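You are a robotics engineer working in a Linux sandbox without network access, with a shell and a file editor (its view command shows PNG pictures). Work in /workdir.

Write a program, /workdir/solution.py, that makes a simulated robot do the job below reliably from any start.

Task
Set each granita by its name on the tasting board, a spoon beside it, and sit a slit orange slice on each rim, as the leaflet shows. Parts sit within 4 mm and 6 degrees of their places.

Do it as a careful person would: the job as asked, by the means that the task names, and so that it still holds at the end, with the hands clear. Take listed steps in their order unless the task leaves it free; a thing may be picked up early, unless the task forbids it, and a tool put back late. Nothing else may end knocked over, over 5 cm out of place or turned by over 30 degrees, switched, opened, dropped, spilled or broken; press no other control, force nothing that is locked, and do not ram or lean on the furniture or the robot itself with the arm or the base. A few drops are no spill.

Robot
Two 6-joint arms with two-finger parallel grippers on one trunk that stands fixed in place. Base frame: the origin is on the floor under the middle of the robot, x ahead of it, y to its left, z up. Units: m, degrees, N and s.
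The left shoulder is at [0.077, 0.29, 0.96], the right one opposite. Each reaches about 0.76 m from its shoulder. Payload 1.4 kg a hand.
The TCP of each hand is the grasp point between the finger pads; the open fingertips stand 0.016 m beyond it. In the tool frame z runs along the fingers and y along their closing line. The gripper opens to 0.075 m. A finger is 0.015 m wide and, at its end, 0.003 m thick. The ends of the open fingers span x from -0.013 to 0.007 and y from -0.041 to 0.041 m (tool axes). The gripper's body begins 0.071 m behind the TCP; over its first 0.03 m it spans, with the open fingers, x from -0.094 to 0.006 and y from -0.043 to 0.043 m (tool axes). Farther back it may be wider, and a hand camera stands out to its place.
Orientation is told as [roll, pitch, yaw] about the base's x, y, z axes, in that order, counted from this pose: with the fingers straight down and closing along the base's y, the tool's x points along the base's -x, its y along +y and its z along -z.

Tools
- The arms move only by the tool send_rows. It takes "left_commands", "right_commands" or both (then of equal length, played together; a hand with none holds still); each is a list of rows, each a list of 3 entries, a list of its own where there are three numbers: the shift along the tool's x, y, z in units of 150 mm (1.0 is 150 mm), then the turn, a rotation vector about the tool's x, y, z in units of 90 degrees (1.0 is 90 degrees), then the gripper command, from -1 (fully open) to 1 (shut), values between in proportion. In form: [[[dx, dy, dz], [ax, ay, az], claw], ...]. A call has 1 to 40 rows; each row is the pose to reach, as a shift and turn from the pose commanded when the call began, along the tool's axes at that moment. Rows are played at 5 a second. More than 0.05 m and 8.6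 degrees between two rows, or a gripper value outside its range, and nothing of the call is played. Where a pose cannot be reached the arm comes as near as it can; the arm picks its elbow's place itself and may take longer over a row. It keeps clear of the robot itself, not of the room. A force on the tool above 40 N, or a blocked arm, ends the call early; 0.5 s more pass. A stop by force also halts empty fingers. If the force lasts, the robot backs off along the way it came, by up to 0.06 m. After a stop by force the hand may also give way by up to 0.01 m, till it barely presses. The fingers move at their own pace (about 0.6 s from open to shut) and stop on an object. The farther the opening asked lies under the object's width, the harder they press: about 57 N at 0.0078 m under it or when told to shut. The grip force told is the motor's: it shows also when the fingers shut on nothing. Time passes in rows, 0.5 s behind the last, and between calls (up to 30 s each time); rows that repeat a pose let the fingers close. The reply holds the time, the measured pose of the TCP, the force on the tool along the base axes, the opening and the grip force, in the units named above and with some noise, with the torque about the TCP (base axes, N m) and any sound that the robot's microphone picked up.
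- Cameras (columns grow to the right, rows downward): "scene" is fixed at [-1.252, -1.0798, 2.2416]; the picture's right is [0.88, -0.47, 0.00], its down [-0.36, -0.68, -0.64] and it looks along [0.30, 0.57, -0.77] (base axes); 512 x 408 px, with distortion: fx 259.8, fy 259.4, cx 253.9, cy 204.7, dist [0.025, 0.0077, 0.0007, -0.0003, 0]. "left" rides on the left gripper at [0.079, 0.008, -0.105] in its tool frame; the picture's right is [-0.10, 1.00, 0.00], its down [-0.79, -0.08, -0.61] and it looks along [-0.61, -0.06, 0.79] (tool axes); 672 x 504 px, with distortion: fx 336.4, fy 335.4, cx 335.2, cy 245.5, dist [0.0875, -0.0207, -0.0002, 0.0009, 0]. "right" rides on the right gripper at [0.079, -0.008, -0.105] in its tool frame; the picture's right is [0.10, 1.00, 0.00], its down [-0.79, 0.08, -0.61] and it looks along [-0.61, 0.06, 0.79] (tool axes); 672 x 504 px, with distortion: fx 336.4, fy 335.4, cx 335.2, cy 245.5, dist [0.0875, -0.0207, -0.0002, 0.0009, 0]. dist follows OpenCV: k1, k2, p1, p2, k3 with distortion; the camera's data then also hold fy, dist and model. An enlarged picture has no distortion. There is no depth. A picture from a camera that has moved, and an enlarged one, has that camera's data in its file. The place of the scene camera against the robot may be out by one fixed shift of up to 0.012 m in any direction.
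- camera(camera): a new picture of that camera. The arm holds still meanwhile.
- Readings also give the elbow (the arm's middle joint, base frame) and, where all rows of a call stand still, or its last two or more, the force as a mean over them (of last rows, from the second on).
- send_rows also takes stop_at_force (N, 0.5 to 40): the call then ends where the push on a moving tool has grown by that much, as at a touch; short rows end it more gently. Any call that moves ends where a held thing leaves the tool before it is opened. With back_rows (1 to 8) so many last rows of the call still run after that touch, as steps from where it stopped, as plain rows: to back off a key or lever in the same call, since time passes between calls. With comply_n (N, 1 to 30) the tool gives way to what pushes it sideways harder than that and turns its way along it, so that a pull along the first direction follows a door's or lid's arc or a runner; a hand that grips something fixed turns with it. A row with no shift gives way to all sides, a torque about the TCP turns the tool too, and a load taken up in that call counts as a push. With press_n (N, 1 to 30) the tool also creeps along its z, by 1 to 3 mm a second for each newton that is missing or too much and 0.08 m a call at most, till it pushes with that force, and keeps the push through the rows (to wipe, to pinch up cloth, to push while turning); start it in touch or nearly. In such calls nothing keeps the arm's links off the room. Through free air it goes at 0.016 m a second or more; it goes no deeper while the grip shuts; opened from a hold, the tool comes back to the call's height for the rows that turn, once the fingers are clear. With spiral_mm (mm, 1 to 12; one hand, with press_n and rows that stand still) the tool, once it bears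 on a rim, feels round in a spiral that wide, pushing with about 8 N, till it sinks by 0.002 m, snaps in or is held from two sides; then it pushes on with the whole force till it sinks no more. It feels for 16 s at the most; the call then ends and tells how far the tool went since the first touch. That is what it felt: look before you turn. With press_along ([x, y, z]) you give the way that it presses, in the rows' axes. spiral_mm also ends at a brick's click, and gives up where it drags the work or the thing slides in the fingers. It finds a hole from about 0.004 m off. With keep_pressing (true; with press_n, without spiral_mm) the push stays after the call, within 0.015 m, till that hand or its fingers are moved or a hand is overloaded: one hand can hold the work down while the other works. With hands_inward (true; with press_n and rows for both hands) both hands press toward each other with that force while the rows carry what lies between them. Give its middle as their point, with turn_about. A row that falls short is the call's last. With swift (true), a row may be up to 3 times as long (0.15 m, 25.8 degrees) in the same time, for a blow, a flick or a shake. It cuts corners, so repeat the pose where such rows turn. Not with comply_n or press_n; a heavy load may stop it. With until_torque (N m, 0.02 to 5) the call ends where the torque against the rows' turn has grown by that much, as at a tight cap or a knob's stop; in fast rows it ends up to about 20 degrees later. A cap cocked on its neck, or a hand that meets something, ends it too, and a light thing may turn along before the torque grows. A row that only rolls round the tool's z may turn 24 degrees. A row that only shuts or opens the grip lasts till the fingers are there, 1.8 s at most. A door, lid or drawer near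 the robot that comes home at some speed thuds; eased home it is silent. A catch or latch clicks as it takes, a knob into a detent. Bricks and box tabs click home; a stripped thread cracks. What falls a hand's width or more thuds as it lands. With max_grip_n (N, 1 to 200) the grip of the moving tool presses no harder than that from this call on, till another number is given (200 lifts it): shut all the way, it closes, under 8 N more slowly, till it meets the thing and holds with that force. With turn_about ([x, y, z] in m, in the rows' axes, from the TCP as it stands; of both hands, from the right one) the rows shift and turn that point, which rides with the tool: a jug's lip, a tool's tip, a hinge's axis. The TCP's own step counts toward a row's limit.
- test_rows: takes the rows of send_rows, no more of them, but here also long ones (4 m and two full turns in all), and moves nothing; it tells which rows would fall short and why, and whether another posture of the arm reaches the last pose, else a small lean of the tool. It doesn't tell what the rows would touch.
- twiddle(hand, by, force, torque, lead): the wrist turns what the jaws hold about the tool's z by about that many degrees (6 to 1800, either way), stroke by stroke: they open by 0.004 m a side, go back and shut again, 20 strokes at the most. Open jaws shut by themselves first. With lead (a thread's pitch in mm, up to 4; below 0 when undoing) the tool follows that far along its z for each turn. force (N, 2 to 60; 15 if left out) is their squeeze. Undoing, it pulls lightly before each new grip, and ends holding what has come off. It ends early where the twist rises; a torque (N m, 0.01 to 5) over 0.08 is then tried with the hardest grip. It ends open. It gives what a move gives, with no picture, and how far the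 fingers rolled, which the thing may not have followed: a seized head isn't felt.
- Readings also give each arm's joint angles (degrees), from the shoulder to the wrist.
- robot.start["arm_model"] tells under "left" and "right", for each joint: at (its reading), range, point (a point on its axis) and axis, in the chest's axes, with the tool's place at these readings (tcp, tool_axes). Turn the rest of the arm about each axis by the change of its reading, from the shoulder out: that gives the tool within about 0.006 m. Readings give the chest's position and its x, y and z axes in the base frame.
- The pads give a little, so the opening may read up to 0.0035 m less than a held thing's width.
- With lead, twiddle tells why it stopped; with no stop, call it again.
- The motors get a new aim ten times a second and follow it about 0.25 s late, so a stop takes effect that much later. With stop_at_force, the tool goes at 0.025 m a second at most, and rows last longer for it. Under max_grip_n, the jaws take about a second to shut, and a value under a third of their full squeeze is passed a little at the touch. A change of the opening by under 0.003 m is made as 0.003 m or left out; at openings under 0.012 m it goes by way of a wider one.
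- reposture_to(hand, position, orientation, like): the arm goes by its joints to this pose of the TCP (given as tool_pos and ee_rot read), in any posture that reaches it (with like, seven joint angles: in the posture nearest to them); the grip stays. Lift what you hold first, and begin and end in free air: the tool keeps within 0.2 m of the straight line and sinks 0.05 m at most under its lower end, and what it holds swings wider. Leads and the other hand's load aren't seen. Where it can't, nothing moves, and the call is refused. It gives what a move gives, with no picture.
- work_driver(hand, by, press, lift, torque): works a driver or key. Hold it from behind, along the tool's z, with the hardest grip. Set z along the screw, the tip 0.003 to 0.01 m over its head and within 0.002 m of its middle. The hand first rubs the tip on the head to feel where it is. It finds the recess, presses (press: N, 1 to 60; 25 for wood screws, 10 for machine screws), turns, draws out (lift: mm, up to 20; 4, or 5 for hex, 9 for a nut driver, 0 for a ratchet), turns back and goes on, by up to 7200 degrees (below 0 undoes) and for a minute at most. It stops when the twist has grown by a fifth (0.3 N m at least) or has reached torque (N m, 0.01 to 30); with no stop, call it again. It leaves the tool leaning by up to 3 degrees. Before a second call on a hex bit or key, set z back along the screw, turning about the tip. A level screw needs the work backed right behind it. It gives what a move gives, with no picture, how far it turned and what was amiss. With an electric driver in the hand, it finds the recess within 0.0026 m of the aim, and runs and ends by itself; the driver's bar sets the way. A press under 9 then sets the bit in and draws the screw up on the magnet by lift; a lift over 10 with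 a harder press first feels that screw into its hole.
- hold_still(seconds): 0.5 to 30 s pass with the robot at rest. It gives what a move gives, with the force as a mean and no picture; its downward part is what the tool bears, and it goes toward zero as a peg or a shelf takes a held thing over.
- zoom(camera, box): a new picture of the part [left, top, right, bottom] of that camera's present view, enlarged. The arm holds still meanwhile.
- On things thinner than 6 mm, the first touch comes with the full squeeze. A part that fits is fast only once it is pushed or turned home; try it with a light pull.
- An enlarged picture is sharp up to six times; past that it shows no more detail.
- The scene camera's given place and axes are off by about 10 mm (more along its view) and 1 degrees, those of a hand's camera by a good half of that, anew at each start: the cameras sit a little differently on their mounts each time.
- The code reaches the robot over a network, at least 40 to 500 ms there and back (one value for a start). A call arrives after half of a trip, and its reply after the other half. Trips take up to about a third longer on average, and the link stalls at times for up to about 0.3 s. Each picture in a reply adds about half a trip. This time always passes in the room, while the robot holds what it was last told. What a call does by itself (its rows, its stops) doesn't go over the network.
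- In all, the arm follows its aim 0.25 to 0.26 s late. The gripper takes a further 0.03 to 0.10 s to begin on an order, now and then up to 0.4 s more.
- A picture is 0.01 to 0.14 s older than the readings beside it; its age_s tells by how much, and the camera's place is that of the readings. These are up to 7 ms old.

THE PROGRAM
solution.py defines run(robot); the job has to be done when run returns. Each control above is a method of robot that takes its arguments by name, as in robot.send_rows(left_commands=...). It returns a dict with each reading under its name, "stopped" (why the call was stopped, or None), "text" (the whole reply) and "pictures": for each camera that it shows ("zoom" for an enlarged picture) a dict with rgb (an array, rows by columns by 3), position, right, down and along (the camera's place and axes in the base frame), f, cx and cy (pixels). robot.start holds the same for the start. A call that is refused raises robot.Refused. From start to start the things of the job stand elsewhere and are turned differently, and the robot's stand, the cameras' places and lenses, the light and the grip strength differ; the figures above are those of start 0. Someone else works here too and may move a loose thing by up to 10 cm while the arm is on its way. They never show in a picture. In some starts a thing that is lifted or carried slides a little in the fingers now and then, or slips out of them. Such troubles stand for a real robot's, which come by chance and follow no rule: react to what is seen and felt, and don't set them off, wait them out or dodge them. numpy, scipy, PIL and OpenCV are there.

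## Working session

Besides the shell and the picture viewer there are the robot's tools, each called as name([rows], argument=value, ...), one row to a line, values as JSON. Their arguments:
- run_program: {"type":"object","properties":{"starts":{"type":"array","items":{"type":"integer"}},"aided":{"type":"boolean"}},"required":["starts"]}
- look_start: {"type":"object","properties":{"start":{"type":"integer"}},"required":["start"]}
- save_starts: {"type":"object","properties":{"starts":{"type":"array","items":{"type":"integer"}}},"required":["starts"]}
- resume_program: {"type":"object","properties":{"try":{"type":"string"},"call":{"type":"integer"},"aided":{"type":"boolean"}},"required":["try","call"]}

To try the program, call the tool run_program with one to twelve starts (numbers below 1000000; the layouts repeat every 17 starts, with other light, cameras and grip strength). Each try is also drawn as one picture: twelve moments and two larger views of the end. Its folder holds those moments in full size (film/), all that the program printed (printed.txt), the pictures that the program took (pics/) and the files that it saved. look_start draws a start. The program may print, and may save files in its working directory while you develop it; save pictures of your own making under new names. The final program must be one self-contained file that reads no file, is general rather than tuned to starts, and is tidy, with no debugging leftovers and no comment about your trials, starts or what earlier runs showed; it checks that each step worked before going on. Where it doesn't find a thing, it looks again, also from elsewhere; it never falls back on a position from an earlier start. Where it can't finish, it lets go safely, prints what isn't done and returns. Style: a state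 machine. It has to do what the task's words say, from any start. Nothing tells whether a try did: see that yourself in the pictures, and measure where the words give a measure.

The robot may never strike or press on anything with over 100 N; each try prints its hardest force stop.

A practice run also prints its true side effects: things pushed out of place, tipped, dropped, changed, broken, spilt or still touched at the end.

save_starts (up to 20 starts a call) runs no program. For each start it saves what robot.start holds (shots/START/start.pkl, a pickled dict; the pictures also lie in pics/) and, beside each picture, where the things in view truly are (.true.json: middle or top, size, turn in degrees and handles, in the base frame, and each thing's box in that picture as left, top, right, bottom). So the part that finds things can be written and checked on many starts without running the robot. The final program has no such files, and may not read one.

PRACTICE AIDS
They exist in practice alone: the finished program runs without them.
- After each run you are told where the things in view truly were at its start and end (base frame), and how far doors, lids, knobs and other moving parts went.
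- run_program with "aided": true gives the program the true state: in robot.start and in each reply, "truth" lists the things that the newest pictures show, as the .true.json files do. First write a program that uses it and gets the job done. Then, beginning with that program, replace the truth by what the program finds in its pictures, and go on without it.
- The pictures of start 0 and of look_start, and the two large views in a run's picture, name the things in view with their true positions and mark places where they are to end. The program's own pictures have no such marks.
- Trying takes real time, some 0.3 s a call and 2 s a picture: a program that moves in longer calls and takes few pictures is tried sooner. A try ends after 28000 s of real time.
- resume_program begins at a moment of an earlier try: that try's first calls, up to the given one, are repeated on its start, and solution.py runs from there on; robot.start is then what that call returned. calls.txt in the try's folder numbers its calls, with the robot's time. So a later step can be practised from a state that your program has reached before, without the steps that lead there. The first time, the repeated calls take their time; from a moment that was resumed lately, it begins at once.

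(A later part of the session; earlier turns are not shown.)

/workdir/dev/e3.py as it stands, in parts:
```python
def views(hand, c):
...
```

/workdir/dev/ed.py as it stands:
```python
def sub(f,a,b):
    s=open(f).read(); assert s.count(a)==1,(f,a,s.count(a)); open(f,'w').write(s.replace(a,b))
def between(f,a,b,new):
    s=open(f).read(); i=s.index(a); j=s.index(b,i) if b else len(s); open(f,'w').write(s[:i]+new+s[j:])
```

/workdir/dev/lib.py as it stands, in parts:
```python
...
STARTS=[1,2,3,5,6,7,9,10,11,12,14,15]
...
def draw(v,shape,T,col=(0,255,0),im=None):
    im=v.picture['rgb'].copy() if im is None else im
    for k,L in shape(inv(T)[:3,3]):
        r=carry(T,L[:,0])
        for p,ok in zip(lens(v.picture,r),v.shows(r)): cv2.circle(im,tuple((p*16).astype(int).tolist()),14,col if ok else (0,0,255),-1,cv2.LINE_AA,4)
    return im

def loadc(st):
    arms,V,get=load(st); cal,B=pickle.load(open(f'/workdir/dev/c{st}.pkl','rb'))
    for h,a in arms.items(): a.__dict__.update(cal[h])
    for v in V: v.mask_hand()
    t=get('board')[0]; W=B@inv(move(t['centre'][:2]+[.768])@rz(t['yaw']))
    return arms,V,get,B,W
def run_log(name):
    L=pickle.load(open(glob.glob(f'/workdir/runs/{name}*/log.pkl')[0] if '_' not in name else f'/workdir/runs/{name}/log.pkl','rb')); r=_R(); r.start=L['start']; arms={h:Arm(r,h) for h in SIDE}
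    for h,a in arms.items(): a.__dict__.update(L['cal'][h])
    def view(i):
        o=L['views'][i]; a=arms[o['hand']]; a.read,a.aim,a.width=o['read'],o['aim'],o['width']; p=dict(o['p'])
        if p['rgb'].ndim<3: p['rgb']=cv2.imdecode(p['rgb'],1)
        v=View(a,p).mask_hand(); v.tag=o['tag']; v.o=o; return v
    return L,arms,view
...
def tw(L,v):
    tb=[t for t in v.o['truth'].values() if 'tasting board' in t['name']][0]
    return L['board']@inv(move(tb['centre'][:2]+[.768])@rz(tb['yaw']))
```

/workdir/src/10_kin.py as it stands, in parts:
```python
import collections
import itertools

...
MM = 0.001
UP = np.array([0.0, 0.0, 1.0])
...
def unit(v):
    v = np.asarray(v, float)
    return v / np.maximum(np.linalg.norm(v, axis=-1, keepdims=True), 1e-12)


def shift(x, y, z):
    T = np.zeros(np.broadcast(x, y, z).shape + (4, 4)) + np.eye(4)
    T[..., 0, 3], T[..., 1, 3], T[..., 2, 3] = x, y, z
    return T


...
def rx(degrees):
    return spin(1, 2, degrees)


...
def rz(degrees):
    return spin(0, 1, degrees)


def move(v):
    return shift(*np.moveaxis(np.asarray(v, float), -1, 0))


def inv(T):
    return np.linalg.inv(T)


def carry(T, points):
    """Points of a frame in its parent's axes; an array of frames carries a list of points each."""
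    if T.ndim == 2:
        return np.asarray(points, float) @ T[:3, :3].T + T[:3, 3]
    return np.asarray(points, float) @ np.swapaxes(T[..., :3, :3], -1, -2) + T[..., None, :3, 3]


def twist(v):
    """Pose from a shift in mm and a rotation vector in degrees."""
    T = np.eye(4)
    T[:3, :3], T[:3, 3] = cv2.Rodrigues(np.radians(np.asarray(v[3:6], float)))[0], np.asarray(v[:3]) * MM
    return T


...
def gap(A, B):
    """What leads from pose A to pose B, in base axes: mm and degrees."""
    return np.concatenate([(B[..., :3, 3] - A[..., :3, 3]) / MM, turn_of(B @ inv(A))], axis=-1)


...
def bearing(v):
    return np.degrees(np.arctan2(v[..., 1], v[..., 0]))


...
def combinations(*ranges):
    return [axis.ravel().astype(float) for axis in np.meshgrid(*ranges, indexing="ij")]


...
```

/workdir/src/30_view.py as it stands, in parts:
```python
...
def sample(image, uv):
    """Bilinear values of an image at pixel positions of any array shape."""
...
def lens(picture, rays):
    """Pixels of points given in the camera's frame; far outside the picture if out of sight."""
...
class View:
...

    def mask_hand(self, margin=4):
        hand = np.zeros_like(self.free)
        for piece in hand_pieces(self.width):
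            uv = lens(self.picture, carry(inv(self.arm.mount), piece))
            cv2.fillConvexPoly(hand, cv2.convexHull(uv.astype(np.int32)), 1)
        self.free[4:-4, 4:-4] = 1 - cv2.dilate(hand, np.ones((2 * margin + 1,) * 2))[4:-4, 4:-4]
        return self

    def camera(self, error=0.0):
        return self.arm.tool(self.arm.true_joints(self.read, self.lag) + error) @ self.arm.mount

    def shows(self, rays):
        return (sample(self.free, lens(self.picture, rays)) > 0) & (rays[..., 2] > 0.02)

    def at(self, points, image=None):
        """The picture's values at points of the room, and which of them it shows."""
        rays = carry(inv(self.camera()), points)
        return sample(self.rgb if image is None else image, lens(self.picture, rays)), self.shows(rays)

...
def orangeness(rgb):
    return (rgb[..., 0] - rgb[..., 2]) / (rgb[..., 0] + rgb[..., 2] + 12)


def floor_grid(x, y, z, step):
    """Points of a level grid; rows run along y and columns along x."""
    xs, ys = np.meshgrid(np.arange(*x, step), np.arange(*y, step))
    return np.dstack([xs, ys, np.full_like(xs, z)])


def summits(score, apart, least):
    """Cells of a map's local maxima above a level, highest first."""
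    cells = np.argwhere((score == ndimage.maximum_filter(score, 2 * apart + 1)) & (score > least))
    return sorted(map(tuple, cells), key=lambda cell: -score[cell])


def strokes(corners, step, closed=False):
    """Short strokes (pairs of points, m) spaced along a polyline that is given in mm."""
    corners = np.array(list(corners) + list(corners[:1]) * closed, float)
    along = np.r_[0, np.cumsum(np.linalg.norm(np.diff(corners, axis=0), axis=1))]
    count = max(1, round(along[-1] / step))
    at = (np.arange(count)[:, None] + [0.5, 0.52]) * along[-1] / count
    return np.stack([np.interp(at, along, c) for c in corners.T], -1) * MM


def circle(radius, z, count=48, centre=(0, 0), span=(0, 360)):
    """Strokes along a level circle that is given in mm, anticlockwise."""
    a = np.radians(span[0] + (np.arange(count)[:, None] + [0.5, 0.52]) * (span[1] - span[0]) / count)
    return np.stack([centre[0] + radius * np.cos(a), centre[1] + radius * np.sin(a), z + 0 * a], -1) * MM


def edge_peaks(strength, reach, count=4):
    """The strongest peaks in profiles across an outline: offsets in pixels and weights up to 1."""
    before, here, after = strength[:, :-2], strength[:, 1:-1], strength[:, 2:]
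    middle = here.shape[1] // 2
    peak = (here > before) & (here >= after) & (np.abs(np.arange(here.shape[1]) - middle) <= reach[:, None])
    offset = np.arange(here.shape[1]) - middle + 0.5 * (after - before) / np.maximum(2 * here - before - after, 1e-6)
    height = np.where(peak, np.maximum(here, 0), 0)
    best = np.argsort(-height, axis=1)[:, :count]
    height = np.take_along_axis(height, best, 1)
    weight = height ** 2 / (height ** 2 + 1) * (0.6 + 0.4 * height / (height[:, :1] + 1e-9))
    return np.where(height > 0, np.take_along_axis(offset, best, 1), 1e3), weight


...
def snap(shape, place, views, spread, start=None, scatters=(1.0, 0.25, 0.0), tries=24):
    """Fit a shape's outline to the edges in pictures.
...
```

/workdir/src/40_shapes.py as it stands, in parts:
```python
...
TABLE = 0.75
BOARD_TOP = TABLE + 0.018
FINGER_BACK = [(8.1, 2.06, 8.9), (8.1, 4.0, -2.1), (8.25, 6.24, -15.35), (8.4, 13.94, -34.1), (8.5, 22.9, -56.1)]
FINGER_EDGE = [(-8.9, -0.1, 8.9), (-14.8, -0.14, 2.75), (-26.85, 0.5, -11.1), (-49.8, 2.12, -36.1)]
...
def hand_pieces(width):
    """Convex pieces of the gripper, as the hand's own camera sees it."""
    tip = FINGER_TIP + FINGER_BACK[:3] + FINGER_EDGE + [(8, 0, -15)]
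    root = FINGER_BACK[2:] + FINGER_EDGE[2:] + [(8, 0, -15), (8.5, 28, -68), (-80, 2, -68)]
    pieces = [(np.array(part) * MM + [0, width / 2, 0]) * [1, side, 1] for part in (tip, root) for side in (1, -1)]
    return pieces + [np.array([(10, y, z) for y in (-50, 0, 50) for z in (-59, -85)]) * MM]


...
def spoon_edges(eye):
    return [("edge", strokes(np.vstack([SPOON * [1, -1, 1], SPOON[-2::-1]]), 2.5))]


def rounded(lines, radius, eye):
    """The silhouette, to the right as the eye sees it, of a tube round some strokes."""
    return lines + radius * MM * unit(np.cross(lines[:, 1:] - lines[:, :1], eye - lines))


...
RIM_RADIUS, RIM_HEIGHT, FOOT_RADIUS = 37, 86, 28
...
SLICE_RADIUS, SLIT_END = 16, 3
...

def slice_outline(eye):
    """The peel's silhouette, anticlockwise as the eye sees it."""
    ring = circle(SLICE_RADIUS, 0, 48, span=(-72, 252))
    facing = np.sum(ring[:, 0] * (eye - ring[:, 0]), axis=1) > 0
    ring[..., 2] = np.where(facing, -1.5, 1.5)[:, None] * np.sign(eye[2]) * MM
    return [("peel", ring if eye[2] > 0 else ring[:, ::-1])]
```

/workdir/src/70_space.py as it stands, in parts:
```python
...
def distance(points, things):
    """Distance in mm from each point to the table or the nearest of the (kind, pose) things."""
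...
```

View /workdir/m.png

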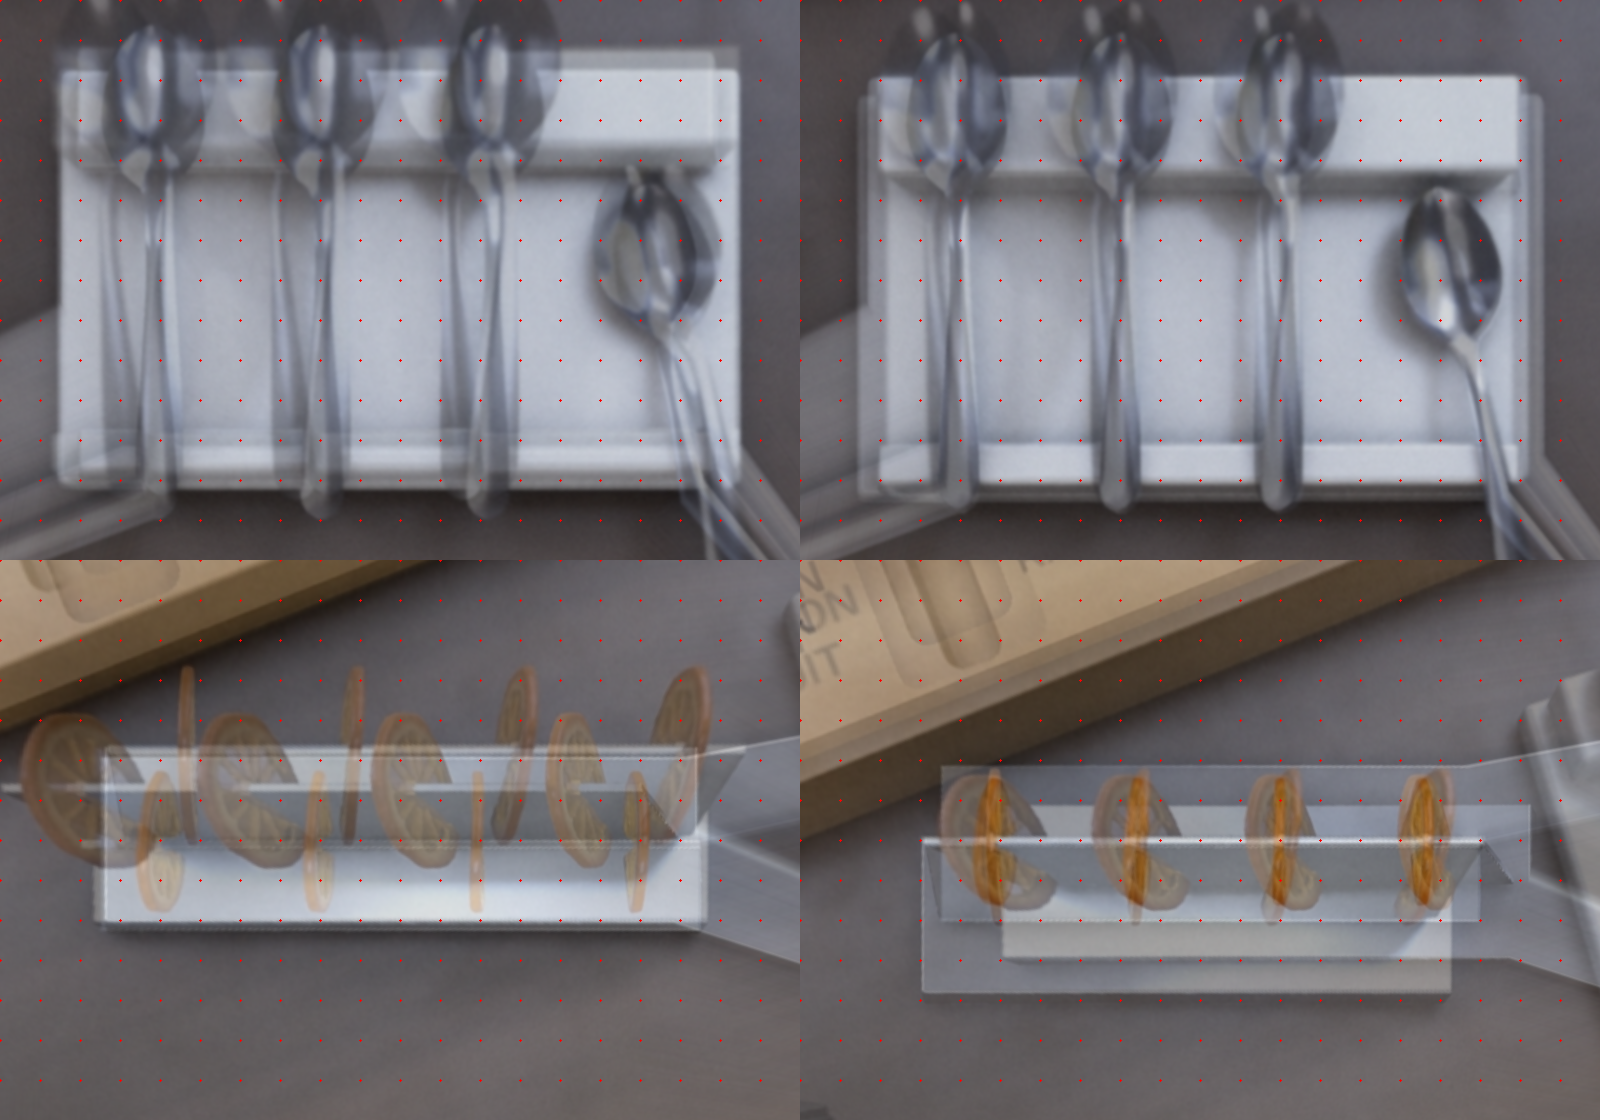

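```bash
cd /workdir; python3 - <<'E'
exec(open('dev/ed.py').read())
f='src/40_shapes.py'
between(f,'def slice_outline',None,'''def slice_edges(eye):
    """The peel's silhouette, and the slit if a face is turned to the eye."""
    lines = circle(SLICE_RADIUS - 1, 0, 48, span=(-72, 252))
    lines = rounded(lines if eye[2] > 0 else lines[:, ::-1], 1, eye)
    lines[..., 2] += 0.5 * MM * np.sign(lines[:, :1, 2])
    if abs(unit(eye)[2]) > 0.7:
        half = np.array([(-3.7, -15.3, 0), (-1.6, -10.5, 0), (-1.6, SLIT_END, 0)])
        slit = strokes(np.vstack([half, half[::-1] * [-1, 1, 1]]), 1.8)
        lines = np.vstack([lines, slit if eye[2] > 0 else slit[:, ::-1]])
    return [("peel", lines)]


def rail_edges(eye):
    base = strokes([(-75, -22, 4), (75, -22, 4), (75, 22, 4), (-75, 22, 4)], 4, closed=True)
    return [("edge", np.vstack([base, strokes([(-70, 0, 34), (70, 0, 34)], 6)]))]


def rest_edges(eye):
    ends = [strokes([(x, -50, 5), (x, 50, 5)], 4) for x in (-85, 85)]
    return [("edge", np.vstack(ends + [strokes([(-80, y, 14), (80, y, 14)], 6) for y in (-51, -41, 28, 51)]))]


EDGES = {"spoon": spoon_edges, "glass": glass_edges, "slice": slice_edges, "rail": rail_edges, "rest": rest_edges}
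''')
sub(f,'FINGER_BACK = ','BEAM_TOP = floor_grid((-0.11, 0.18), (-0.435, 0.44), 0.867, 0.029).reshape(-1, 3)\nFINGER_BACK = ')
f='src/30_view.py'
between(f,'    def mask_hand','    def camera','''    def mask_robot(self, margin=4):
        hidden = np.zeros_like(self.free)
        beam = carry(inv(self.camera()), BEAM_TOP)
        for rays in [carry(inv(self.arm.mount), piece) for piece in hand_pieces(self.width)] + [beam[beam[:, 2] > 0.01]]:
            if len(rays):
                cv2.fillConvexPoly(hidden, cv2.convexHull(lens(self.picture, rays).astype(np.int32)), 1)
        self.free[4:-4, 4:-4] = 1 - cv2.dilate(hidden, np.ones((2 * margin + 1,) * 2))[4:-4, 4:-4]
        return self

''')
E
sed -i 's/mask_hand/mask_robot/g' src/*.py dev/lib.py
cat > src/60_locate.py <<'E'


# ---------------------------------------------------------------- finding things

MIDDLE = {"spoon": 0.005, "glass": 0.06, "slice": 0.0, "rail": 0.015, "rest": 0.01}   # height of a thing's middle
FLAVOURS = {"passion fruit": (200, 175, 62), "raspberry": (165, 42, 58), "mint": (95, 145, 75), "coffee": (85, 54, 36)}


class Thing:
    def __init__(self, kind, pose, flavour=None):
        self.kind, self.pose, self.flavour = kind, pose, flavour

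    def middle(self, pose=None):
        return carry(self.pose if pose is None else pose, MIDDLE[self.kind] * UP)


def locate(shape, guess, views, spread, wobble=0.15, **search):
    """Refine a thing's pose from several pictures; spread is in its own axes, in mm and degrees."""
    eyes = {view: (k, inv(view.camera())) for k, view in enumerate(views)}

    def place(x, view):
        k, eye = eyes[view]
        return twist([0, 0, 0, x[6 + 2 * k], x[7 + 2 * k], 0]) @ eye @ guess @ twist(x)

    fit = snap(shape, place, views, np.r_[spread, np.full(2 * len(views), wobble if views[1:] else 1e-3)], **search)
    return guess @ twist(fit.x), fit


def witnesses(views, point, count=4):
    """The nearest views that show a point and most of what is round it, from well above."""
    near = point + circle(25, 0, 8)[:, 0]
    lines = {view: view.camera()[:3, 3] - point for view in views if view.at(near)[1].mean() > 0.7}
    ranked = sorted(lines, key=lambda view: np.linalg.norm(lines[view]))
    return [view for view in ranked if np.linalg.norm(lines[view]) < 0.62 and unit(lines[view])[2] > 0.35][:count]


def sightings(view, lines, level, yaws, step=0.0015):
    """(score, pose) wherever the edges in a picture run along an outline that stands at some level."""
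    eye = view.camera()[:3, 3]
    grid = floor_grid(eye[0] + np.array([-0.45, 0.45]), eye[1] + np.array([-0.45, 0.45]), level + np.median(lines[..., 2]), step)
    cells = np.argwhere(view.at(grid[::10, ::10])[1]) * 10
    if len(cells) < 50:
        return []
    grid = grid[cells[:, 0].min():cells[:, 0].max() + 10, cells[:, 1].min():cells[:, 1].max() + 10]
    rgb, shown = view.at(grid)
    dx, dy = (cv2.Sobel(np.sqrt(rgb + 5), -1, *axes) / 8 for axes in ((1, 0), (0, 1)))
    field = np.dstack([np.sum(dx * dx - dy * dy, axis=2), np.sum(2 * dx * dy, axis=2)])
    field = cv2.GaussianBlur(field * (shown / (np.sum(dx * dx + dy * dy, axis=2) + 0.05))[..., None], (0, 0), 0.8)
    scores = []
    for yaw in yaws:
        turned = carry(rz(yaw), lines)
        spots, angle = np.round(turned[:, 0, 1::-1] / step).astype(int), np.radians(2 * bearing(turned[:, 1] - turned[:, 0]))
        size = np.abs(spots).max(axis=0)
        kernel = np.zeros((*(2 * size + 1), 2), np.float32)
        np.add.at(kernel, tuple((spots + size).T), -np.c_[np.cos(angle), np.sin(angle)] / len(lines))
        scores.append(sum(cv2.filter2D(field[..., k], -1, kernel[..., k], borderType=cv2.BORDER_CONSTANT) for k in (0, 1)))
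    best, which = np.max(scores, axis=0), np.argmax(scores, axis=0)
    return [(best[cell], shift(*grid[cell][:2], level) @ rz(yaws[which[cell]])) for cell in summits(best, 8, 0.2)[:10]]


def flavour_at(pose, views):
    """The flavour whose colour a glass's heap has, or None."""
    heap = carry(pose, np.vstack([circle(r, z, 12)[:, 0] for r, z in ((5, 98), (9, 94), (12, 88))]))
    seen = np.vstack([rgb[shown] for rgb, shown in (view.at(heap) for view in views)] + [[(1, 1, 1)]])
    angles = {name: np.linalg.norm(unit(np.median(seen, axis=0)) - unit(rgb)) for name, rgb in FLAVOURS.items()}
    flavour_at.last = np.median(seen, axis=0), min(angles.values())
    return min(angles, key=angles.get) if min(angles.values()) < 0.16 else None


# For each kind: the outline to search for, the level that it stands at, its turns, and how far off a find may be.
SEARCH = {
    "spoon": (spoon_edges(UP)[0][1], TABLE + 0.009, range(0, 360, 4), [4, 4, 7, 6, 6, 3]),
    "glass": (circle(RIM_RADIUS, RIM_HEIGHT - 1, 100), TABLE + 0.005, [0], [5, 5, 8, 1.5, 1.5, 0.01]),
    "rail": (rail_edges(UP)[0][1][:97], TABLE, range(0, 180, 3), [3, 3, 1.5, 0.3, 0.3, 2]),
    "rest": (rest_edges(UP)[0][1], TABLE, range(0, 360, 3), [4, 4, 1.5, 0.3, 0.3, 2]),
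}


def discover(kind, views, apart=0.015):
    """(match, thing) for the things of a kind that some pictures show, the surest first."""
    lines, level, yaws, spread = SEARCH[kind]
    guesses = sorted((s for view in views for s in sightings(view, lines, level, yaws)), key=lambda s: -s[0])
    found, tried = [], []
    for score, guess in guesses:
        if len(tried) < 30 and not any(np.abs(gap(guess, other)).max() < 4.5 for other in tried):
            tried.append(guess)
            near = witnesses(views, Thing(kind, guess).middle())
            pose, fit = locate(EDGES[kind], guess, near, spread, 0.25)
            if fit.seen > 0.5:
                found.append((fit.match - 0.12 / len(near), Thing(kind, pose, flavour_at(pose, near) if kind == "glass" else None)))
                found[-1][1].dbg = (round(float(score), 2), len(near)) + (flavour_at.last if kind == "glass" else ())
    return distinct(found, apart)


def distinct(found, apart):
    kept = []
    for match, thing in sorted(found, key=lambda find: -find[0]):
        if all(np.linalg.norm(thing.middle() - other.middle()) > apart for _, other in kept):
            kept.append((match, thing))
    return kept


def peel_likeness(rgb):
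    hue = (rgb[..., 0] - rgb[..., 1]) / (rgb[..., 0] + rgb[..., 1] + 12)
    return np.float32(np.interp(orangeness(rgb), [0.35, 0.6], [0, 1]) * np.interp(hue, [0.09, 0.15, 0.42, 0.5], [0, 1, 1, 0]))


def orient_slice(centre, views):
    """(score, pose) of the disc near a point that is most orange within and least so round about."""
    tilt, yaw = combinations((20, 45, 70, 90), range(0, 360, 10))
    turns = np.concatenate([np.eye(4)[None], rz(yaw) @ rx(tilt)])
    poses = (move(centre + np.transpose(combinations(*[(-3 * MM, 0, 3 * MM)] * 3)))[:, None] @ turns).reshape(-1, 4, 4)
    within = carry(poses, np.vstack([circle(14, 0, 16)[:, 0], circle(8, 0, 8)[:, 0]]))
    ring = carry(poses, circle(SLICE_RADIUS, 0, 16)[:, 0])
    scores, maps = 0.0, {view: peel_likeness(view.rgb) for view in views}
    for view in views:
        sight = view.camera()[:3, 3] - centre
        outward = unit(np.cross(np.roll(ring, -1, axis=1) - np.roll(ring, 1, axis=1), sight))
        outward *= np.sign(poses[:, :3, 2] @ sight)[:, None, None]
        scores += view.at(within, maps[view])[0].mean(axis=1) - view.at(ring + 0.004 * outward, maps[view])[0].mean(axis=1)
    pose = poses[np.argmax(scores)]
    if abs(pose[2, 2]) > 0.5:
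        turned = pose @ rz(np.arange(0, 360, 6))
        slit = carry(turned, strokes([(0, -5, 0), (0, -14, 0)], 1)[:, 0])
        pose = turned[np.argmin(sum(view.at(slit, maps[view])[0].mean(axis=1) for view in views))]
    return scores.max() / len(views), pose


def discover_slices(views, solids, step=0.004):
    """(match, thing) for the slices, found where the orange patches of several pictures meet in space."""
    levels = TABLE + np.array([2, 10, 19, 31, 45, 80, 97]) * MM
    grid = np.array([floor_grid((-0.1, 0.95), (-0.85, 0.85), level, step) for level in levels])
    orange, seen = 0.0, 0.0
    for view in views:
        value, shown = view.at(grid, cv2.dilate(peel_likeness(view.rgb), np.ones((5, 5))))
        orange, seen = orange + value * shown, seen + shown
    score = orange / (seen + 0.7)
    score[score > 0.1] *= distance(grid[score > 0.1], solids) > -3
    found = []
    for cell in summits(ndimage.gaussian_filter(score, (0, 0.8, 0.8)), 4, 0.3)[:24]:
        near = witnesses(views, grid[cell])
        if near[1:]:
            score_, guess = orient_slice(grid[cell], near)
            pose, fit = locate(slice_edges, guess, near, [3, 3, 3, 8, 8, 3], 0.25)
            found.append((min(fit.match, score_ + 0.2), Thing("slice", pose)))
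            found[-1][1].dbg = (round(float(score[cell]), 2), len(near), round(float(score_), 2), round(float(fit.match), 2))
    return distinct(found, 0.012)
E
cat > dev/det.py <<'E'
exec(open('dev/lib.py').read())
NAME=dict(spoon='tasting spoon',glass='granita',slice='slit',rail='garnish rail',rest='spoon rest')
def sets(which):
    for s in which:
        if s.isdigit() and int(s) in STARTS and s[0]!='0':
            arms,V,get,B,W=loadc(int(s)); yield s,[v for v in V if v.tag in('survey','wide','whole')],get,B,W
        else:
            L,arms,view=run_log(s); V=[view(i) for i,o in enumerate(L['views']) if 'stock' in o['tag']][:12]
            yield s,V,lambda n:[t for t in V[-1].o['truth'].values() if n in t['name']],L['board'],tw(L,V[-1])
if __name__=='__main__':
  for s,V,get,B,W in sets(sys.argv[2:]):
    for kind in sys.argv[1].split(','):
        t0=time.time(); T=get(NAME[kind])
        F=discover(kind,V) if kind!='slice' else discover_slices(V,[('board',B)]+[('glass',W@move(t['centre'][:2]+[.75])) for t in get('granita')])
        o=[]
        for m,t in F[:len(T)+2]:
            d=min(np.linalg.norm(carry(W,x['centre'])-t.middle()) for x in T)/MM
            o.append('%s%.2f(%.0f)%s%s'%('' if d<14 else 'X',m,d,(t.flavour or '')[:3],t.dbg if os.environ.get('D') else ''))
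        print(s,kind,len(T),'%.0fs'%(time.time()-t0),*o)
E
D=1 python3 dev/det.py spoon,glass,slice,rail,rest 013 9
```

```text
Traceback (most recent call last):
  File "/workdir/dev/det.py", line 14, in <module>
    F=discover(kind,V) if kind!='slice' else discover_slices(V,[('board',B)]+[('glass',W@move(t['centre'][:2]+[.75])) for t in get('granita')])
      ~~~~~~~~^^^^^^^^
  File "/workdir/src/60_locate.py", line 87, in discover
    near = witnesses(views, Thing(kind, guess).middle())
                            ^^^^^^^^^^^^^^^^^^^^^^^^^
AttributeError: 'Thing' object has no attribute 'middle'
```

```bash
cd /workdir; python3 - <<'E'
exec(open('dev/ed.py').read())
between('src/80_job.py','class Thing','class Cell','')
E
D=1 python3 dev/det.py spoon,glass,slice,rail,rest 013 9
```

```text
013 spoon 4 13s 0.78(2)(0.58, 3) 0.76(2)(0.58, 3) 0.74(2)(0.58, 2) X0.71(283)(0.58, 4) X0.62(751)(0.58, 1) 0.61(1)(0.61, 3)
013 glass 4 1s 0.55(7)ras(0.67, 3, array([140.19,  53.04,  65.21]), np.float64(0.13299182535959483)) 0.54(6)cof(0.63, 4, array([86.1 , 60.7 , 48.02]), np.float64(0.09536138489973282)) 0.53(7)min(0.65, 2, array([128.79, 176.52, 112.59]), np.float64(0.08131998532435379)) X0.21(205)cof(0.49, 2, array([85.3 , 60.82, 43.68]), np.float64(0.07180641593566878)) X0.20(152)(0.41, 3, array([57.58, 54.35, 58.13]), np.float64(0.301298260618973)) X0.19(195)(0.36, 3, array([146.51, 132.21, 123.97]), np.float64(0.2638993302136822))
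013 slice 4 1s 0.82(4)(0.88, 4, 0.64, 0.82) 0.72(3)(0.84, 4, 0.55, 0.72) 0.72(4)(0.85, 4, 0.52, 0.77) 0.47(2)(0.84, 4, 0.55, 0.47) X0.45(74)(0.54, 2, 0.32, 0.45) X0.44(365)(0.72, 2, 0.24, 0.45)
013 rail 1 9s 0.76(1)(0.66, 4) X0.59(357)(0.48, 4) X0.57(341)(0.49, 4)
013 rest 1 15s X0.55(360)(0.41, 4) X0.53(147)(0.44, 4) X0.49(195)(0.39, 4)
9 spoon 4 12s X0.76(277)(0.66, 4) X0.71(280)(0.65, 4) X0.69(297)(0.65, 4) X0.68(292)(0.65, 4) X0.66(300)(0.63, 4) X0.65(268)(0.64, 4)
9 glass 4 1s 0.61(6)pas(0.81, 1, array([197.85, 169.53,  77.25]), np.float64(0.059874094553804436)) 0.52(4)cof(0.62, 1, array([98.66, 68.78, 53.12]), np.float64(0.08278060039611895)) X0.21(318)(0.37, 4, array([194.25, 186.86, 181.9 ]), np.float64(0.26929705167479134)) X0.21(293)(0.41, 4, array([131.34, 106.64,  86.87]), np.float64(0.16854478115709784)) X0.21(338)cof(0.4, 4, array([144.22, 116.04,  83.22]), np.float64(0.13018132173260424)) X0.21(334)cof(0.41, 4, array([174.24, 139.39,  96.46]), np.float64(0.12001023651400644))
9 slice 4 1s 0.62(3)(0.89, 4, 0.42, 0.72) 0.59(3)(0.84, 4, 0.39, 0.72) 0.56(3)(0.84, 4, 0.36, 0.67) 0.56(2)(0.82, 4, 0.36, 0.72) X0.30(289)(0.39, 4, 0.1, 0.49) X0.17(80)(0.51, 4, 0.22, 0.17)
9 rail 1 8s 0.71(1)(0.71, 4) X0.51(256)(0.49, 4) X0.49(285)(0.54, 4)
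9 rest 1 14s 0.62(4)(0.41, 4) X0.50(211)(0.4, 4) X0.48(154)(0.56, 4)
```

```bash
cd /workdir; python3 - <<'E'
exec(open('dev/ed.py').read())
f='src/60_locate.py'
between(f,'def sightings','def flavour_at','''def grain(rgb):
    """The direction of a picture's edges as doubled angles, in vectors that are longer the clearer the edge is."""
    dx, dy = (cv2.Sobel(np.sqrt(rgb + 5), -1, *axes) / 8 for axes in ((1, 0), (0, 1)))
    field = np.dstack([np.sum(dy * dy - dx * dx, axis=2), np.sum(-2 * dx * dy, axis=2)])
    return cv2.GaussianBlur(field / (np.sum(dx * dx + dy * dy, axis=2, keepdims=True) + 0.05), (0, 0), 0.8)


def pattern(lines):
    """The grain that strokes would give, weighted so that no one direction outvotes the others."""
    angle = np.radians(bearing(lines[:, 1] - lines[:, 0]))
    weight = np.sum(np.cos(angle - angle[:, None]) ** 12, axis=1) ** -0.8
    return np.c_[np.cos(2 * angle), np.sin(2 * angle)] * (weight / weight.sum())[:, None]


def evidence(kind, pose, views):
    """How well the pictures' grain follows a thing's outline, where 0 is chance and 1 is perfect."""
    total = 0.0
    for view in views:
        T = inv(view.camera()) @ pose
        rays = carry(T, np.vstack([lines for _, lines in EDGES[kind](inv(T)[:3, 3])]))
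        uv = lens(view.picture, rays)
        total += np.sum((sample(view.grain, uv[:, 0]) * pattern(uv))[view.shows(rays[:, 0])])
    return total / (len(views) + 0.3)


def sightings(view, lines, level, yaws, step):
    """(score, pose) wherever the edges in a picture run along an outline that stands at some level."""
    x, y = view.camera()[:2, 3:] + [-0.45, 0.45]
    grid = floor_grid(x, y, level + lines[..., 2].mean(), step)
    cells = np.argwhere(view.at(grid[::10, ::10])[1]) * 10
    if len(cells) < 20:
        return []
    grid = grid[cells[:, 0].min():cells[:, 0].max() + 10, cells[:, 1].min():cells[:, 1].max() + 10]
    rgb, shown = view.at(grid)
    field, scores = grain(rgb) * shown[..., None], []
    for yaw in yaws:
        turned = carry(rz(yaw), lines)
        spots = np.round(turned[:, 0, 1::-1] / step).astype(int)
        size = np.abs(spots).max(axis=0)
        kernel = np.zeros((*(2 * size + 1), 2), np.float32)
        np.add.at(kernel, tuple((spots + size).T), pattern(turned))
        scores.append(sum(cv2.filter2D(field[..., k], -1, kernel[..., k], borderType=cv2.BORDER_CONSTANT) for k in (0, 1)))
    best, which = np.max(scores, axis=0), np.argmax(scores, axis=0)
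    return [(best[cell], shift(*grid[cell][:2], level) @ rz(yaws[which[cell]])) for cell in summits(best, 8, 0.2)[:10]]


''')
between(f,'# For each kind: the outline','def distinct','''# The outline to search for, its level, turns and grid step, and how far off (mm, degrees) a sighting may be.
SEARCH = {
    "spoon": (spoon_edges(UP)[0][1], TABLE + 0.009, range(0, 360, 4), 0.0015, [4, 4, 7, 6, 6, 3]),
    "glass": (circle(RIM_RADIUS, RIM_HEIGHT - 1, 100), TABLE + 0.005, [0], 0.0015, [5, 5, 8, 1.5, 1.5, 0.01]),
    "rail": (rectangle(75, 22, 4), TABLE, range(0, 180, 3), 0.002, [3, 3, 1.5, 0.3, 0.3, 2]),
    "rest": (rectangle(85, 53, 6), TABLE, range(0, 180, 3), 0.004, [4, 4, 1.5, 0.3, 0.3, 2]),
}


def discover(kind, views, solids):
    """(evidence, thing) for the things of a kind that some pictures show outside the solids, the surest first."""
    *search, spread = SEARCH[kind]
    found, tried = [], []
    for score, guess in sorted((s for view in views for s in sightings(view, *search)), key=lambda s: -s[0]):
        middle = Thing(kind, guess).middle()
        if len(tried) > 28 or any(np.abs(gap(guess, T)).max() < 4.5 for T in tried) or distance(middle, solids) < -8:
            continue
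        tried.append(guess)
        near = witnesses(views, middle)
        for turn in (0, 180) if kind == "rest" else (0,):
            pose, fit = locate(EDGES[kind], guess @ rz(turn), near, spread, 0.25)
            found.append((evidence(kind, pose, near), Thing(kind, pose, flavour_at(pose, near) if kind == "glass" else None)))
            found[-1][1].dbg = (round(float(score), 2), len(near), round(float(fit.match), 2)) + (flavour_at.last if kind == "glass" else ())
    return distinct(found, 0.015)


''')
sub(f,'flavour_at.last = np.median(seen, axis=0), min(angles.values())','flavour_at.last = np.median(seen, axis=0).astype(int).tolist(), round(float(min(angles.values())), 2)')
sub(f,'"passion fruit": (200, 175, 62), "raspberry": (165, 42, 58), "mint": (95, 145, 75), "coffee": (85, 54, 36)','"passion fruit": (198, 172, 75), "raspberry": (150, 52, 65), "mint": (115, 165, 100), "coffee": (90, 62, 47)')
f='src/40_shapes.py'
between(f,'def rail_edges','def rest_edges','''def rail_edges(eye):
    return [("edge", np.vstack([rectangle(75, 22, 4), strokes([(-70, 0, 34), (70, 0, 34)], 6)]))]


''')
f='src/30_view.py'
between(f,'def strokes','    along = np.r_[0, np.cumsum(np.linalg','''def strokes(corners, step):
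    """Short strokes (pairs of points, m) spaced along a polyline that is given in mm."""
    corners = np.array(corners, float)
''')
sub(f,'def edge_peaks','''def rectangle(x, y, z):
    return strokes([(-x, -y, z), (x, -y, z), (x, y, z), (-x, y, z), (-x, -y, z)], 4)


def edge_peaks''')
sub(f,'    def camera(self','''    @functools.cached_property
    def grain(self):
        return grain(cv2.GaussianBlur(self.rgb, (0, 0), 0.7))

    def camera(self''')
sub('src/10_kin.py','import itertools','import functools\nimport itertools')
E
D=1 python3 dev/det.py spoon,glass,rail,rest 013 9
```

```text
Traceback (most recent call last):
  File "/workdir/dev/det.py", line 14, in <module>
    F=discover(kind,V) if kind!='slice' else discover_slices(V,[('board',B)]+[('glass',W@move(t['centre'][:2]+[.75])) for t in get('granita')])
      ~~~~~~~~^^^^^^^^
TypeError: discover() missing 1 required positional argument: 'solids'
```

```bash
cd /workdir; python3 - <<'E'
exec(open('dev/ed.py').read())
sub('dev/det.py',"discover(kind,V) if","discover(kind,V,[('leaflet',B@shift(0,.095,-.018)@rx(-10))]) if")
E
D=1 python3 dev/det.py spoon,glass,rail,rest 013 9
```

```text
013 spoon 4 15s X0.64(753)(0.42, 1, 0.75) X0.49(285)(0.42, 4, 0.58) 0.45(1)(0.5, 3, 0.65) 0.43(2)(0.41, 3, 0.82) X0.35(93)(0.44, 3, 0.44) X0.35(573)(0.44, 1, 0.53)
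013 glass 4 1s 0.51(7)ras(0.67, 3, 0.59, [140, 53, 65], 0.03) 0.45(6)cof(0.63, 4, 0.57, [86, 60, 48], 0.02) 0.42(7)min(0.65, 2, 0.59, [128, 176, 112], 0.02) X0.19(205)cof(0.5, 2, 0.27, [85, 60, 43], 0.02) X0.17(245)cof(0.35, 1, 0.25, [253, 242, 165], 0.15) X0.14(171)cof(0.35, 4, 0.2, [96, 74, 53], 0.05)
013 rail 1 6s 0.50(1)(0.65, 4, 0.79) X0.42(196)(0.46, 4, 0.49) X0.39(382)(0.53, 4, 0.48)
013 rest 1 4s X0.36(361)(0.38, 4, 0.58) X0.35(274)(0.45, 4, 0.47) X0.35(199)(0.48, 4, 0.47)
9 spoon 4 13s 0.59(2)(0.53, 4, 0.71) 0.42(2)(0.5, 4, 0.72) 0.41(2)(0.5, 4, 0.78) 0.41(2)(0.49, 4, 0.79) X0.38(331)(0.45, 4, 0.37) X0.30(702)(0.47, 1, 0.43)
9 glass 4 1s 0.52(6)pas(0.81, 1, 0.73, [197, 169, 77], 0.01) 0.51(4)cof(0.62, 1, 0.64, [98, 68, 53], 0.01) 0.35(9)ras(0.38, 3, 0.49, [185, 60, 75], 0.03) X0.23(268)(0.4, 1, 0.23, [252, 247, 233], 0.2) X0.14(317)(0.41, 4, 0.2, [115, 113, 116], 0.22) X0.13(243)(0.42, 1, 0.29, [117, 116, 117], 0.22)
9 rail 1 5s 0.54(1)(0.7, 4, 0.74) X0.39(658)(0.56, 1, 0.42) X0.38(654)(0.52, 1, 0.36)
9 rest 1 4s 0.48(4)(0.54, 4, 0.65) X0.39(190)(0.49, 4, 0.48) X0.34(198)(0.45, 4, 0.43)
```

```bash
cd /workdir; cat > dev/det2.py <<'E'
exec(open('dev/det.py').read().split("if __name__")[0])
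ims=[]
for s,V,get,B,W in sets(sys.argv[3:]):
  for kind in sys.argv[1].split(','):
    F=discover(kind,V,[('leaflet',B@shift(0,.095,-.018)@rx(-10))]) if kind!='slice' else discover_slices(V,[('board',B)]+[('glass',W@move(t['centre'][:2]+[.75])) for t in get('granita')])
    for m,t in F[:int(sys.argv[2])]:
        v=(witnesses(V,t.middle())+V)[0]; im=draw(v,EDGES[kind],inv(v.camera())@t.pose,(0,255,0)); c=lens(v.picture,carry(inv(v.camera()),t.middle()))
        im=cv2.resize(cv2.getRectSubPix(im,(200,200),tuple(map(float,c))),(300,300))[::-1,::-1].copy(); cv2.putText(im,'%s %.2f'%(s,m),(3,20),0,.7,(0,255,255),2); ims.append(im)
grid(ims,6)
E
python3 dev/det2.py spoon,rest 6 013
```

```text
(no output)
```

View /workdir/m.png

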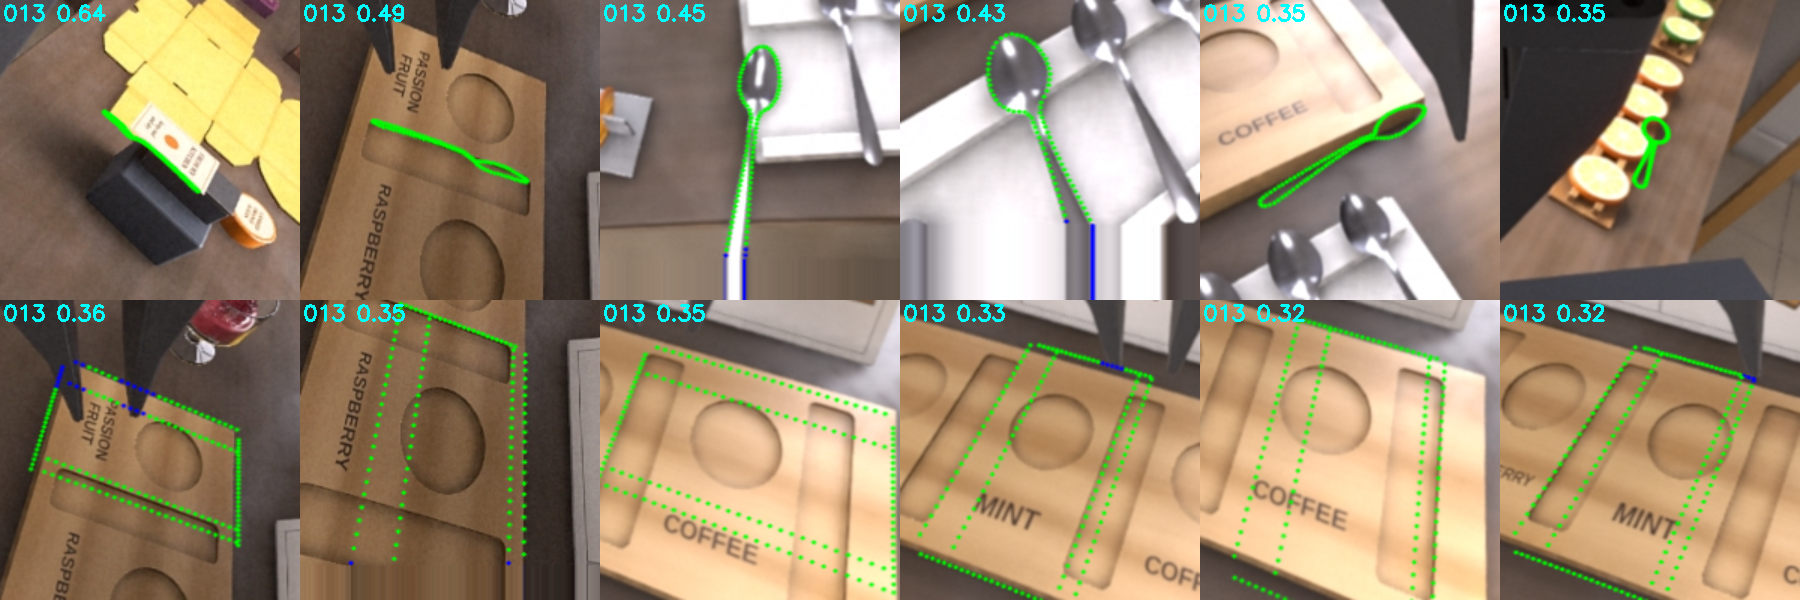

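```bash
cd /workdir; python3 - <<'E'
exec(open('dev/ed.py').read())
f='src/60_locate.py'
between(f,'def sightings','def flavour_at','''def warmth(rgb):
    """0 for the grey of steel or china, up to 1 for the colour of wood."""
    return np.float32(np.interp(orangeness(rgb), [0.06, 0.28], [0, 1]))


def sightings(view, search):
    """(score, pose) wherever the edges in a picture run along an outline that stands at some level."""
    x, y = view.camera()[:2, 3:] + [-0.45, 0.45]
    grid = floor_grid(x, y, search.level + search.outline[..., 2].mean(), search.step)
    cells = np.argwhere(view.at(grid[::10, ::10])[1]) * 10
    if len(cells) < 20:
        return []
    grid = grid[cells[:, 0].min():cells[:, 0].max() + 10, cells[:, 1].min():cells[:, 1].max() + 10]
    rgb, shown = view.at(grid)
    field, warm, scores = grain(rgb) * shown[..., None], cv2.blur(warmth(rgb), (9, 9)), []
    for yaw in search.yaws:
        turned = carry(rz(yaw), search.outline)
        spots = np.round(turned[:, 0, 1::-1] / search.step).astype(int)
        size = np.abs(spots).max(axis=0)
        kernel = np.zeros((*(2 * size + 1), 2), np.float32)
        np.add.at(kernel, tuple((spots + size).T), pattern(turned))
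        scores.append(sum(cv2.filter2D(field[..., k], -1, kernel[..., k], borderType=cv2.BORDER_CONSTANT) for k in (0, 1)))
        for spot in search.grey:
            scores[-1] -= 0.25 * np.roll(warm, -(carry(rz(yaw), spot)[1::-1] / search.step).astype(int), (0, 1))
    best, which = np.max(scores, axis=0), np.argmax(scores, axis=0)
    return [(best[cell], shift(*grid[cell][:2], search.level) @ rz(search.yaws[which[cell]]))
            for cell in summits(best, 8, 0.2)[:10]]


''')
between(f,'# The outline to search','def distinct','''# Spread tells how far off a sighting may be, in mm and degrees; grey lists spots that have no colour.
Search = collections.namedtuple("Search", "outline level yaws step spread grey")
SEARCH = {
    "spoon": Search(spoon_edges(UP)[0][1], TABLE + 0.009, range(0, 360, 4), 0.0015, [4, 4, 7, 4, 6, 3], [(0.04, 0, 0.003)]),
    "glass": Search(circle(RIM_RADIUS, RIM_HEIGHT - 1, 100), TABLE + 0.005, [0], 0.0015, [5, 5, 8, 2, 2, 0.01], []),
    "rail": Search(rectangle(75, 22, 4), TABLE, range(0, 180, 3), 0.002, [3, 3, 1.5, 0.3, 0.3, 2], [(0, 0, 0.004)]),
    "rest": Search(rectangle(85, 53, 6), TABLE, range(0, 180, 3), 0.004, [4, 4, 1.5, 0.3, 0.3, 2], [(0, 0, 0.005)]),
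}


def discover(kind, views, solids):
    """(evidence, thing) for the things of a kind that some pictures show outside the solids, the surest first."""
    search, found, tried = SEARCH[kind], [], []
    for score, guess in sorted((s for view in views for s in sightings(view, search)), key=lambda s: -s[0]):
        middle = Thing(kind, guess).middle()
        if len(tried) > 28 or any(np.abs(gap(guess, T)).max() < 4.5 for T in tried) or distance(middle, solids) < -8:
            continue
        tried.append(guess)
        near = witnesses(views, middle)
        for turn in (0, 180) if kind == "rest" else (0,):
            pose, fit = locate(EDGES[kind], guess @ rz(turn), near, search.spread, 0.25)
            if fit.seen > 0.4 and np.abs(fit.x[:6] / search.spread).max() < 5:
                warm = sum(warmth(view.at(carry(pose, spot))[0]) for view in near for spot in search.grey) / len(near)
                found.append(((evidence(kind, pose, near) + fit.match) / 2 - 0.25 * warm,
                              Thing(kind, pose, flavour_at(pose, near) if kind == "glass" else None)))
                found[-1][1].dbg = (round(float(score), 2), len(near), round(float(fit.match), 2)) + (flavour_at.last if kind == "glass" else ())
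    return distinct(found, 0.015)


''')
E
(python3 dev/det.py spoon,glass,rail,rest,slice 013 1 2 3 5 6 > a.txt &  python3 dev/det.py spoon,glass,rail,rest,slice 7 9 11 12 14 15 > b.txt; wait); cat a.txt b.txt | sort -s -k2,2
```

```text
013 glass 4 1s 0.55(7)ras 0.51(6)cof 0.51(7)min X0.23(205)cof X0.21(246)cof X0.18(152)
1 glass 4 2s 0.42(8)cof X0.17(172)cof X0.17(218)cof X0.15(207) X0.15(363) X0.14(60)cof
2 glass 4 2s 0.51(6)cof 0.51(6)min 0.46(11)pas X0.25(188) X0.23(205) X0.17(255)cof
3 glass 4 2s 0.55(7)pas 0.53(7)min 0.44(6)cof 0.38(7)ras X0.26(290) X0.20(304)
5 glass 4 2s 0.51(5)pas 0.45(4)min 0.43(5)cof X0.26(294) X0.24(218) X0.20(384)pas
6 glass 4 2s 0.55(7)ras 0.49(6)min 0.45(7)pas 0.32(10)cof X0.25(268) X0.21(263)
7 glass 4 2s 0.63(5)pas 0.47(7)cof X0.25(313) X0.19(254)cof X0.18(57)min X0.16(275)cof
9 glass 4 2s 0.62(6)pas 0.58(3)cof 0.42(9)ras X0.23(268) X0.22(246) X0.18(204)cof
11 glass 4 2s 0.65(7)pas 0.49(8)cof 0.44(8)ras X0.20(250)cof X0.19(260) X0.18(210)cof
12 glass 4 2s 0.65(6)pas 0.55(8)min 0.50(6)ras 0.48(8)cof X0.25(331) X0.24(261)
14 glass 4 2s 0.49(7)pas 0.41(7)cof X0.26(296) X0.25(263) X0.24(235) X0.17(240)cof
15 glass 4 2s 0.59(6)ras 0.57(7)pas 0.47(8)cof X0.19(282) X0.19(233) X0.18(280)
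013 rail 1 6s 0.52(1) X0.38(64) X0.36(382)
1 rail 1 6s 0.62(2) X0.39(563) X0.39(599)
2 rail 1 6s 0.66(2) X0.35(567) X0.34(327)
3 rail 1 6s 0.61(1) X0.46(545) X0.38(205)
5 rail 1 6s 0.63(1) X0.41(551) X0.38(556)
6 rail 1 6s 0.63(1) X0.40(256) X0.39(648)
7 rail 1 6s 0.51(2) X0.36(275) X0.35(317)
9 rail 1 6s 0.63(1) X0.51(807) X0.35(654)
11 rail 1 6s 0.63(1) X0.33(297) X0.33(295)
12 rail 1 6s 0.64(1) X0.41(674) X0.39(186)
14 rail 1 6s 0.66(2) X0.44(28) X0.38(506)
15 rail 1 6s 0.71(2) X0.36(355) X0.35(216)
013 rest 1 4s X0.37(35) X0.33(31) X0.33(749)
1 rest 1 4s 0.48(3) X0.37(30) X0.35(33)
2 rest 1 4s 0.57(5) X0.36(36) X0.31(26)
3 rest 1 4s 0.57(4) X0.30(33) X0.27(48)
5 rest 1 4s 0.56(6) X0.36(42) X0.31(30)
6 rest 1 4s 0.61(4) X0.43(632) X0.33(342)
7 rest 1 4s 0.61(3) X0.36(59) X0.36(47)
9 rest 1 4s 0.56(4) X0.33(33) X0.33(39)
11 rest 1 4s 0.53(4) X0.45(25) X0.43(561)
12 rest 1 4s 0.64(4) X0.39(33) X0.36(47)
14 rest 1 4s 0.56(4) X0.40(28) X0.31(46)
15 rest 1 4s 0.57(5) X0.39(165) X0.34(394)
013 slice 4 1s 0.82(4) 0.72(3) 0.72(4) 0.47(2) X0.45(74) X0.44(365)
1 slice 4 1s 0.52(1) 0.50(2) 0.47(1) 0.42(4)
2 slice 4 1s 0.47(5) 0.45(2) 0.45(4) 0.38(3)
3 slice 4 1s 0.35(1) 0.34(2) X0.30(16) X0.27(15)
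5 slice 4 1s 0.64(3) 0.61(3) 0.60(3) 0.57(2) X0.34(588) X0.31(291)
6 slice 4 1s 0.48(1) 0.45(4) 0.41(5) 0.40(1)
7 slice 4 1s 0.64(1) 0.61(2) 0.51(3) X0.36(14) X0.33(244) X0.33(226)
9 slice 4 1s 0.62(3) 0.59(3) 0.56(3) 0.56(2) X0.30(289) X0.17(80)
11 slice 4 1s 0.67(3) 0.58(1) 0.55(2) 0.51(1) X0.47(701) X0.38(295)
12 slice 4 1s 0.53(1) 0.43(1) 0.42(4) 0.39(1)
14 slice 4 1s 0.54(2) 0.52(1) 0.48(5) 0.48(1) X0.37(70)
15 slice 4 1s 0.56(2) 0.47(2) 0.44(2) X0.40(305) 0.40(2) X0.34(633)
013 spoon 4 15s 0.63(2) 0.62(2) 0.55(1) X0.35(655) X0.35(287) X0.32(500)
1 spoon 4 13s 0.57(1) 0.55(2) 0.52(3) X0.43(277) 0.38(4) X0.37(573)
2 spoon 4 14s 0.61(3) 0.61(3) 0.58(3) 0.58(3) X0.39(250) X0.39(740)
3 spoon 4 13s 0.55(2) 0.53(3) 0.50(2) 0.42(2) X0.38(643) X0.37(317)
5 spoon 4 14s 0.58(3) 0.57(3) 0.53(3) X0.39(268) X0.39(746) X0.37(703)
6 spoon 4 14s 0.56(2) 0.53(2) 0.52(1) 0.48(2) X0.42(561) X0.38(693)
7 spoon 4 13s 0.68(1) 0.67(2) 0.64(2) 0.57(3) X0.38(628) X0.31(484)
9 spoon 4 14s 0.65(2) 0.60(2) 0.59(2) 0.57(2) X0.40(533) X0.36(702)
11 spoon 4 14s 0.61(2) 0.58(2) 0.58(3) X0.38(461) 0.38(2) X0.37(770)
12 spoon 4 14s 0.61(3) 0.58(2) 0.58(2) 0.57(2) X0.36(454) X0.33(710)
14 spoon 4 14s 0.62(3) 0.61(2) 0.59(2) 0.51(3) X0.34(655) X0.33(523)
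15 spoon 4 14s 0.55(4) 0.54(3) 0.54(4) 0.54(4) X0.36(747) X0.31(694)
```

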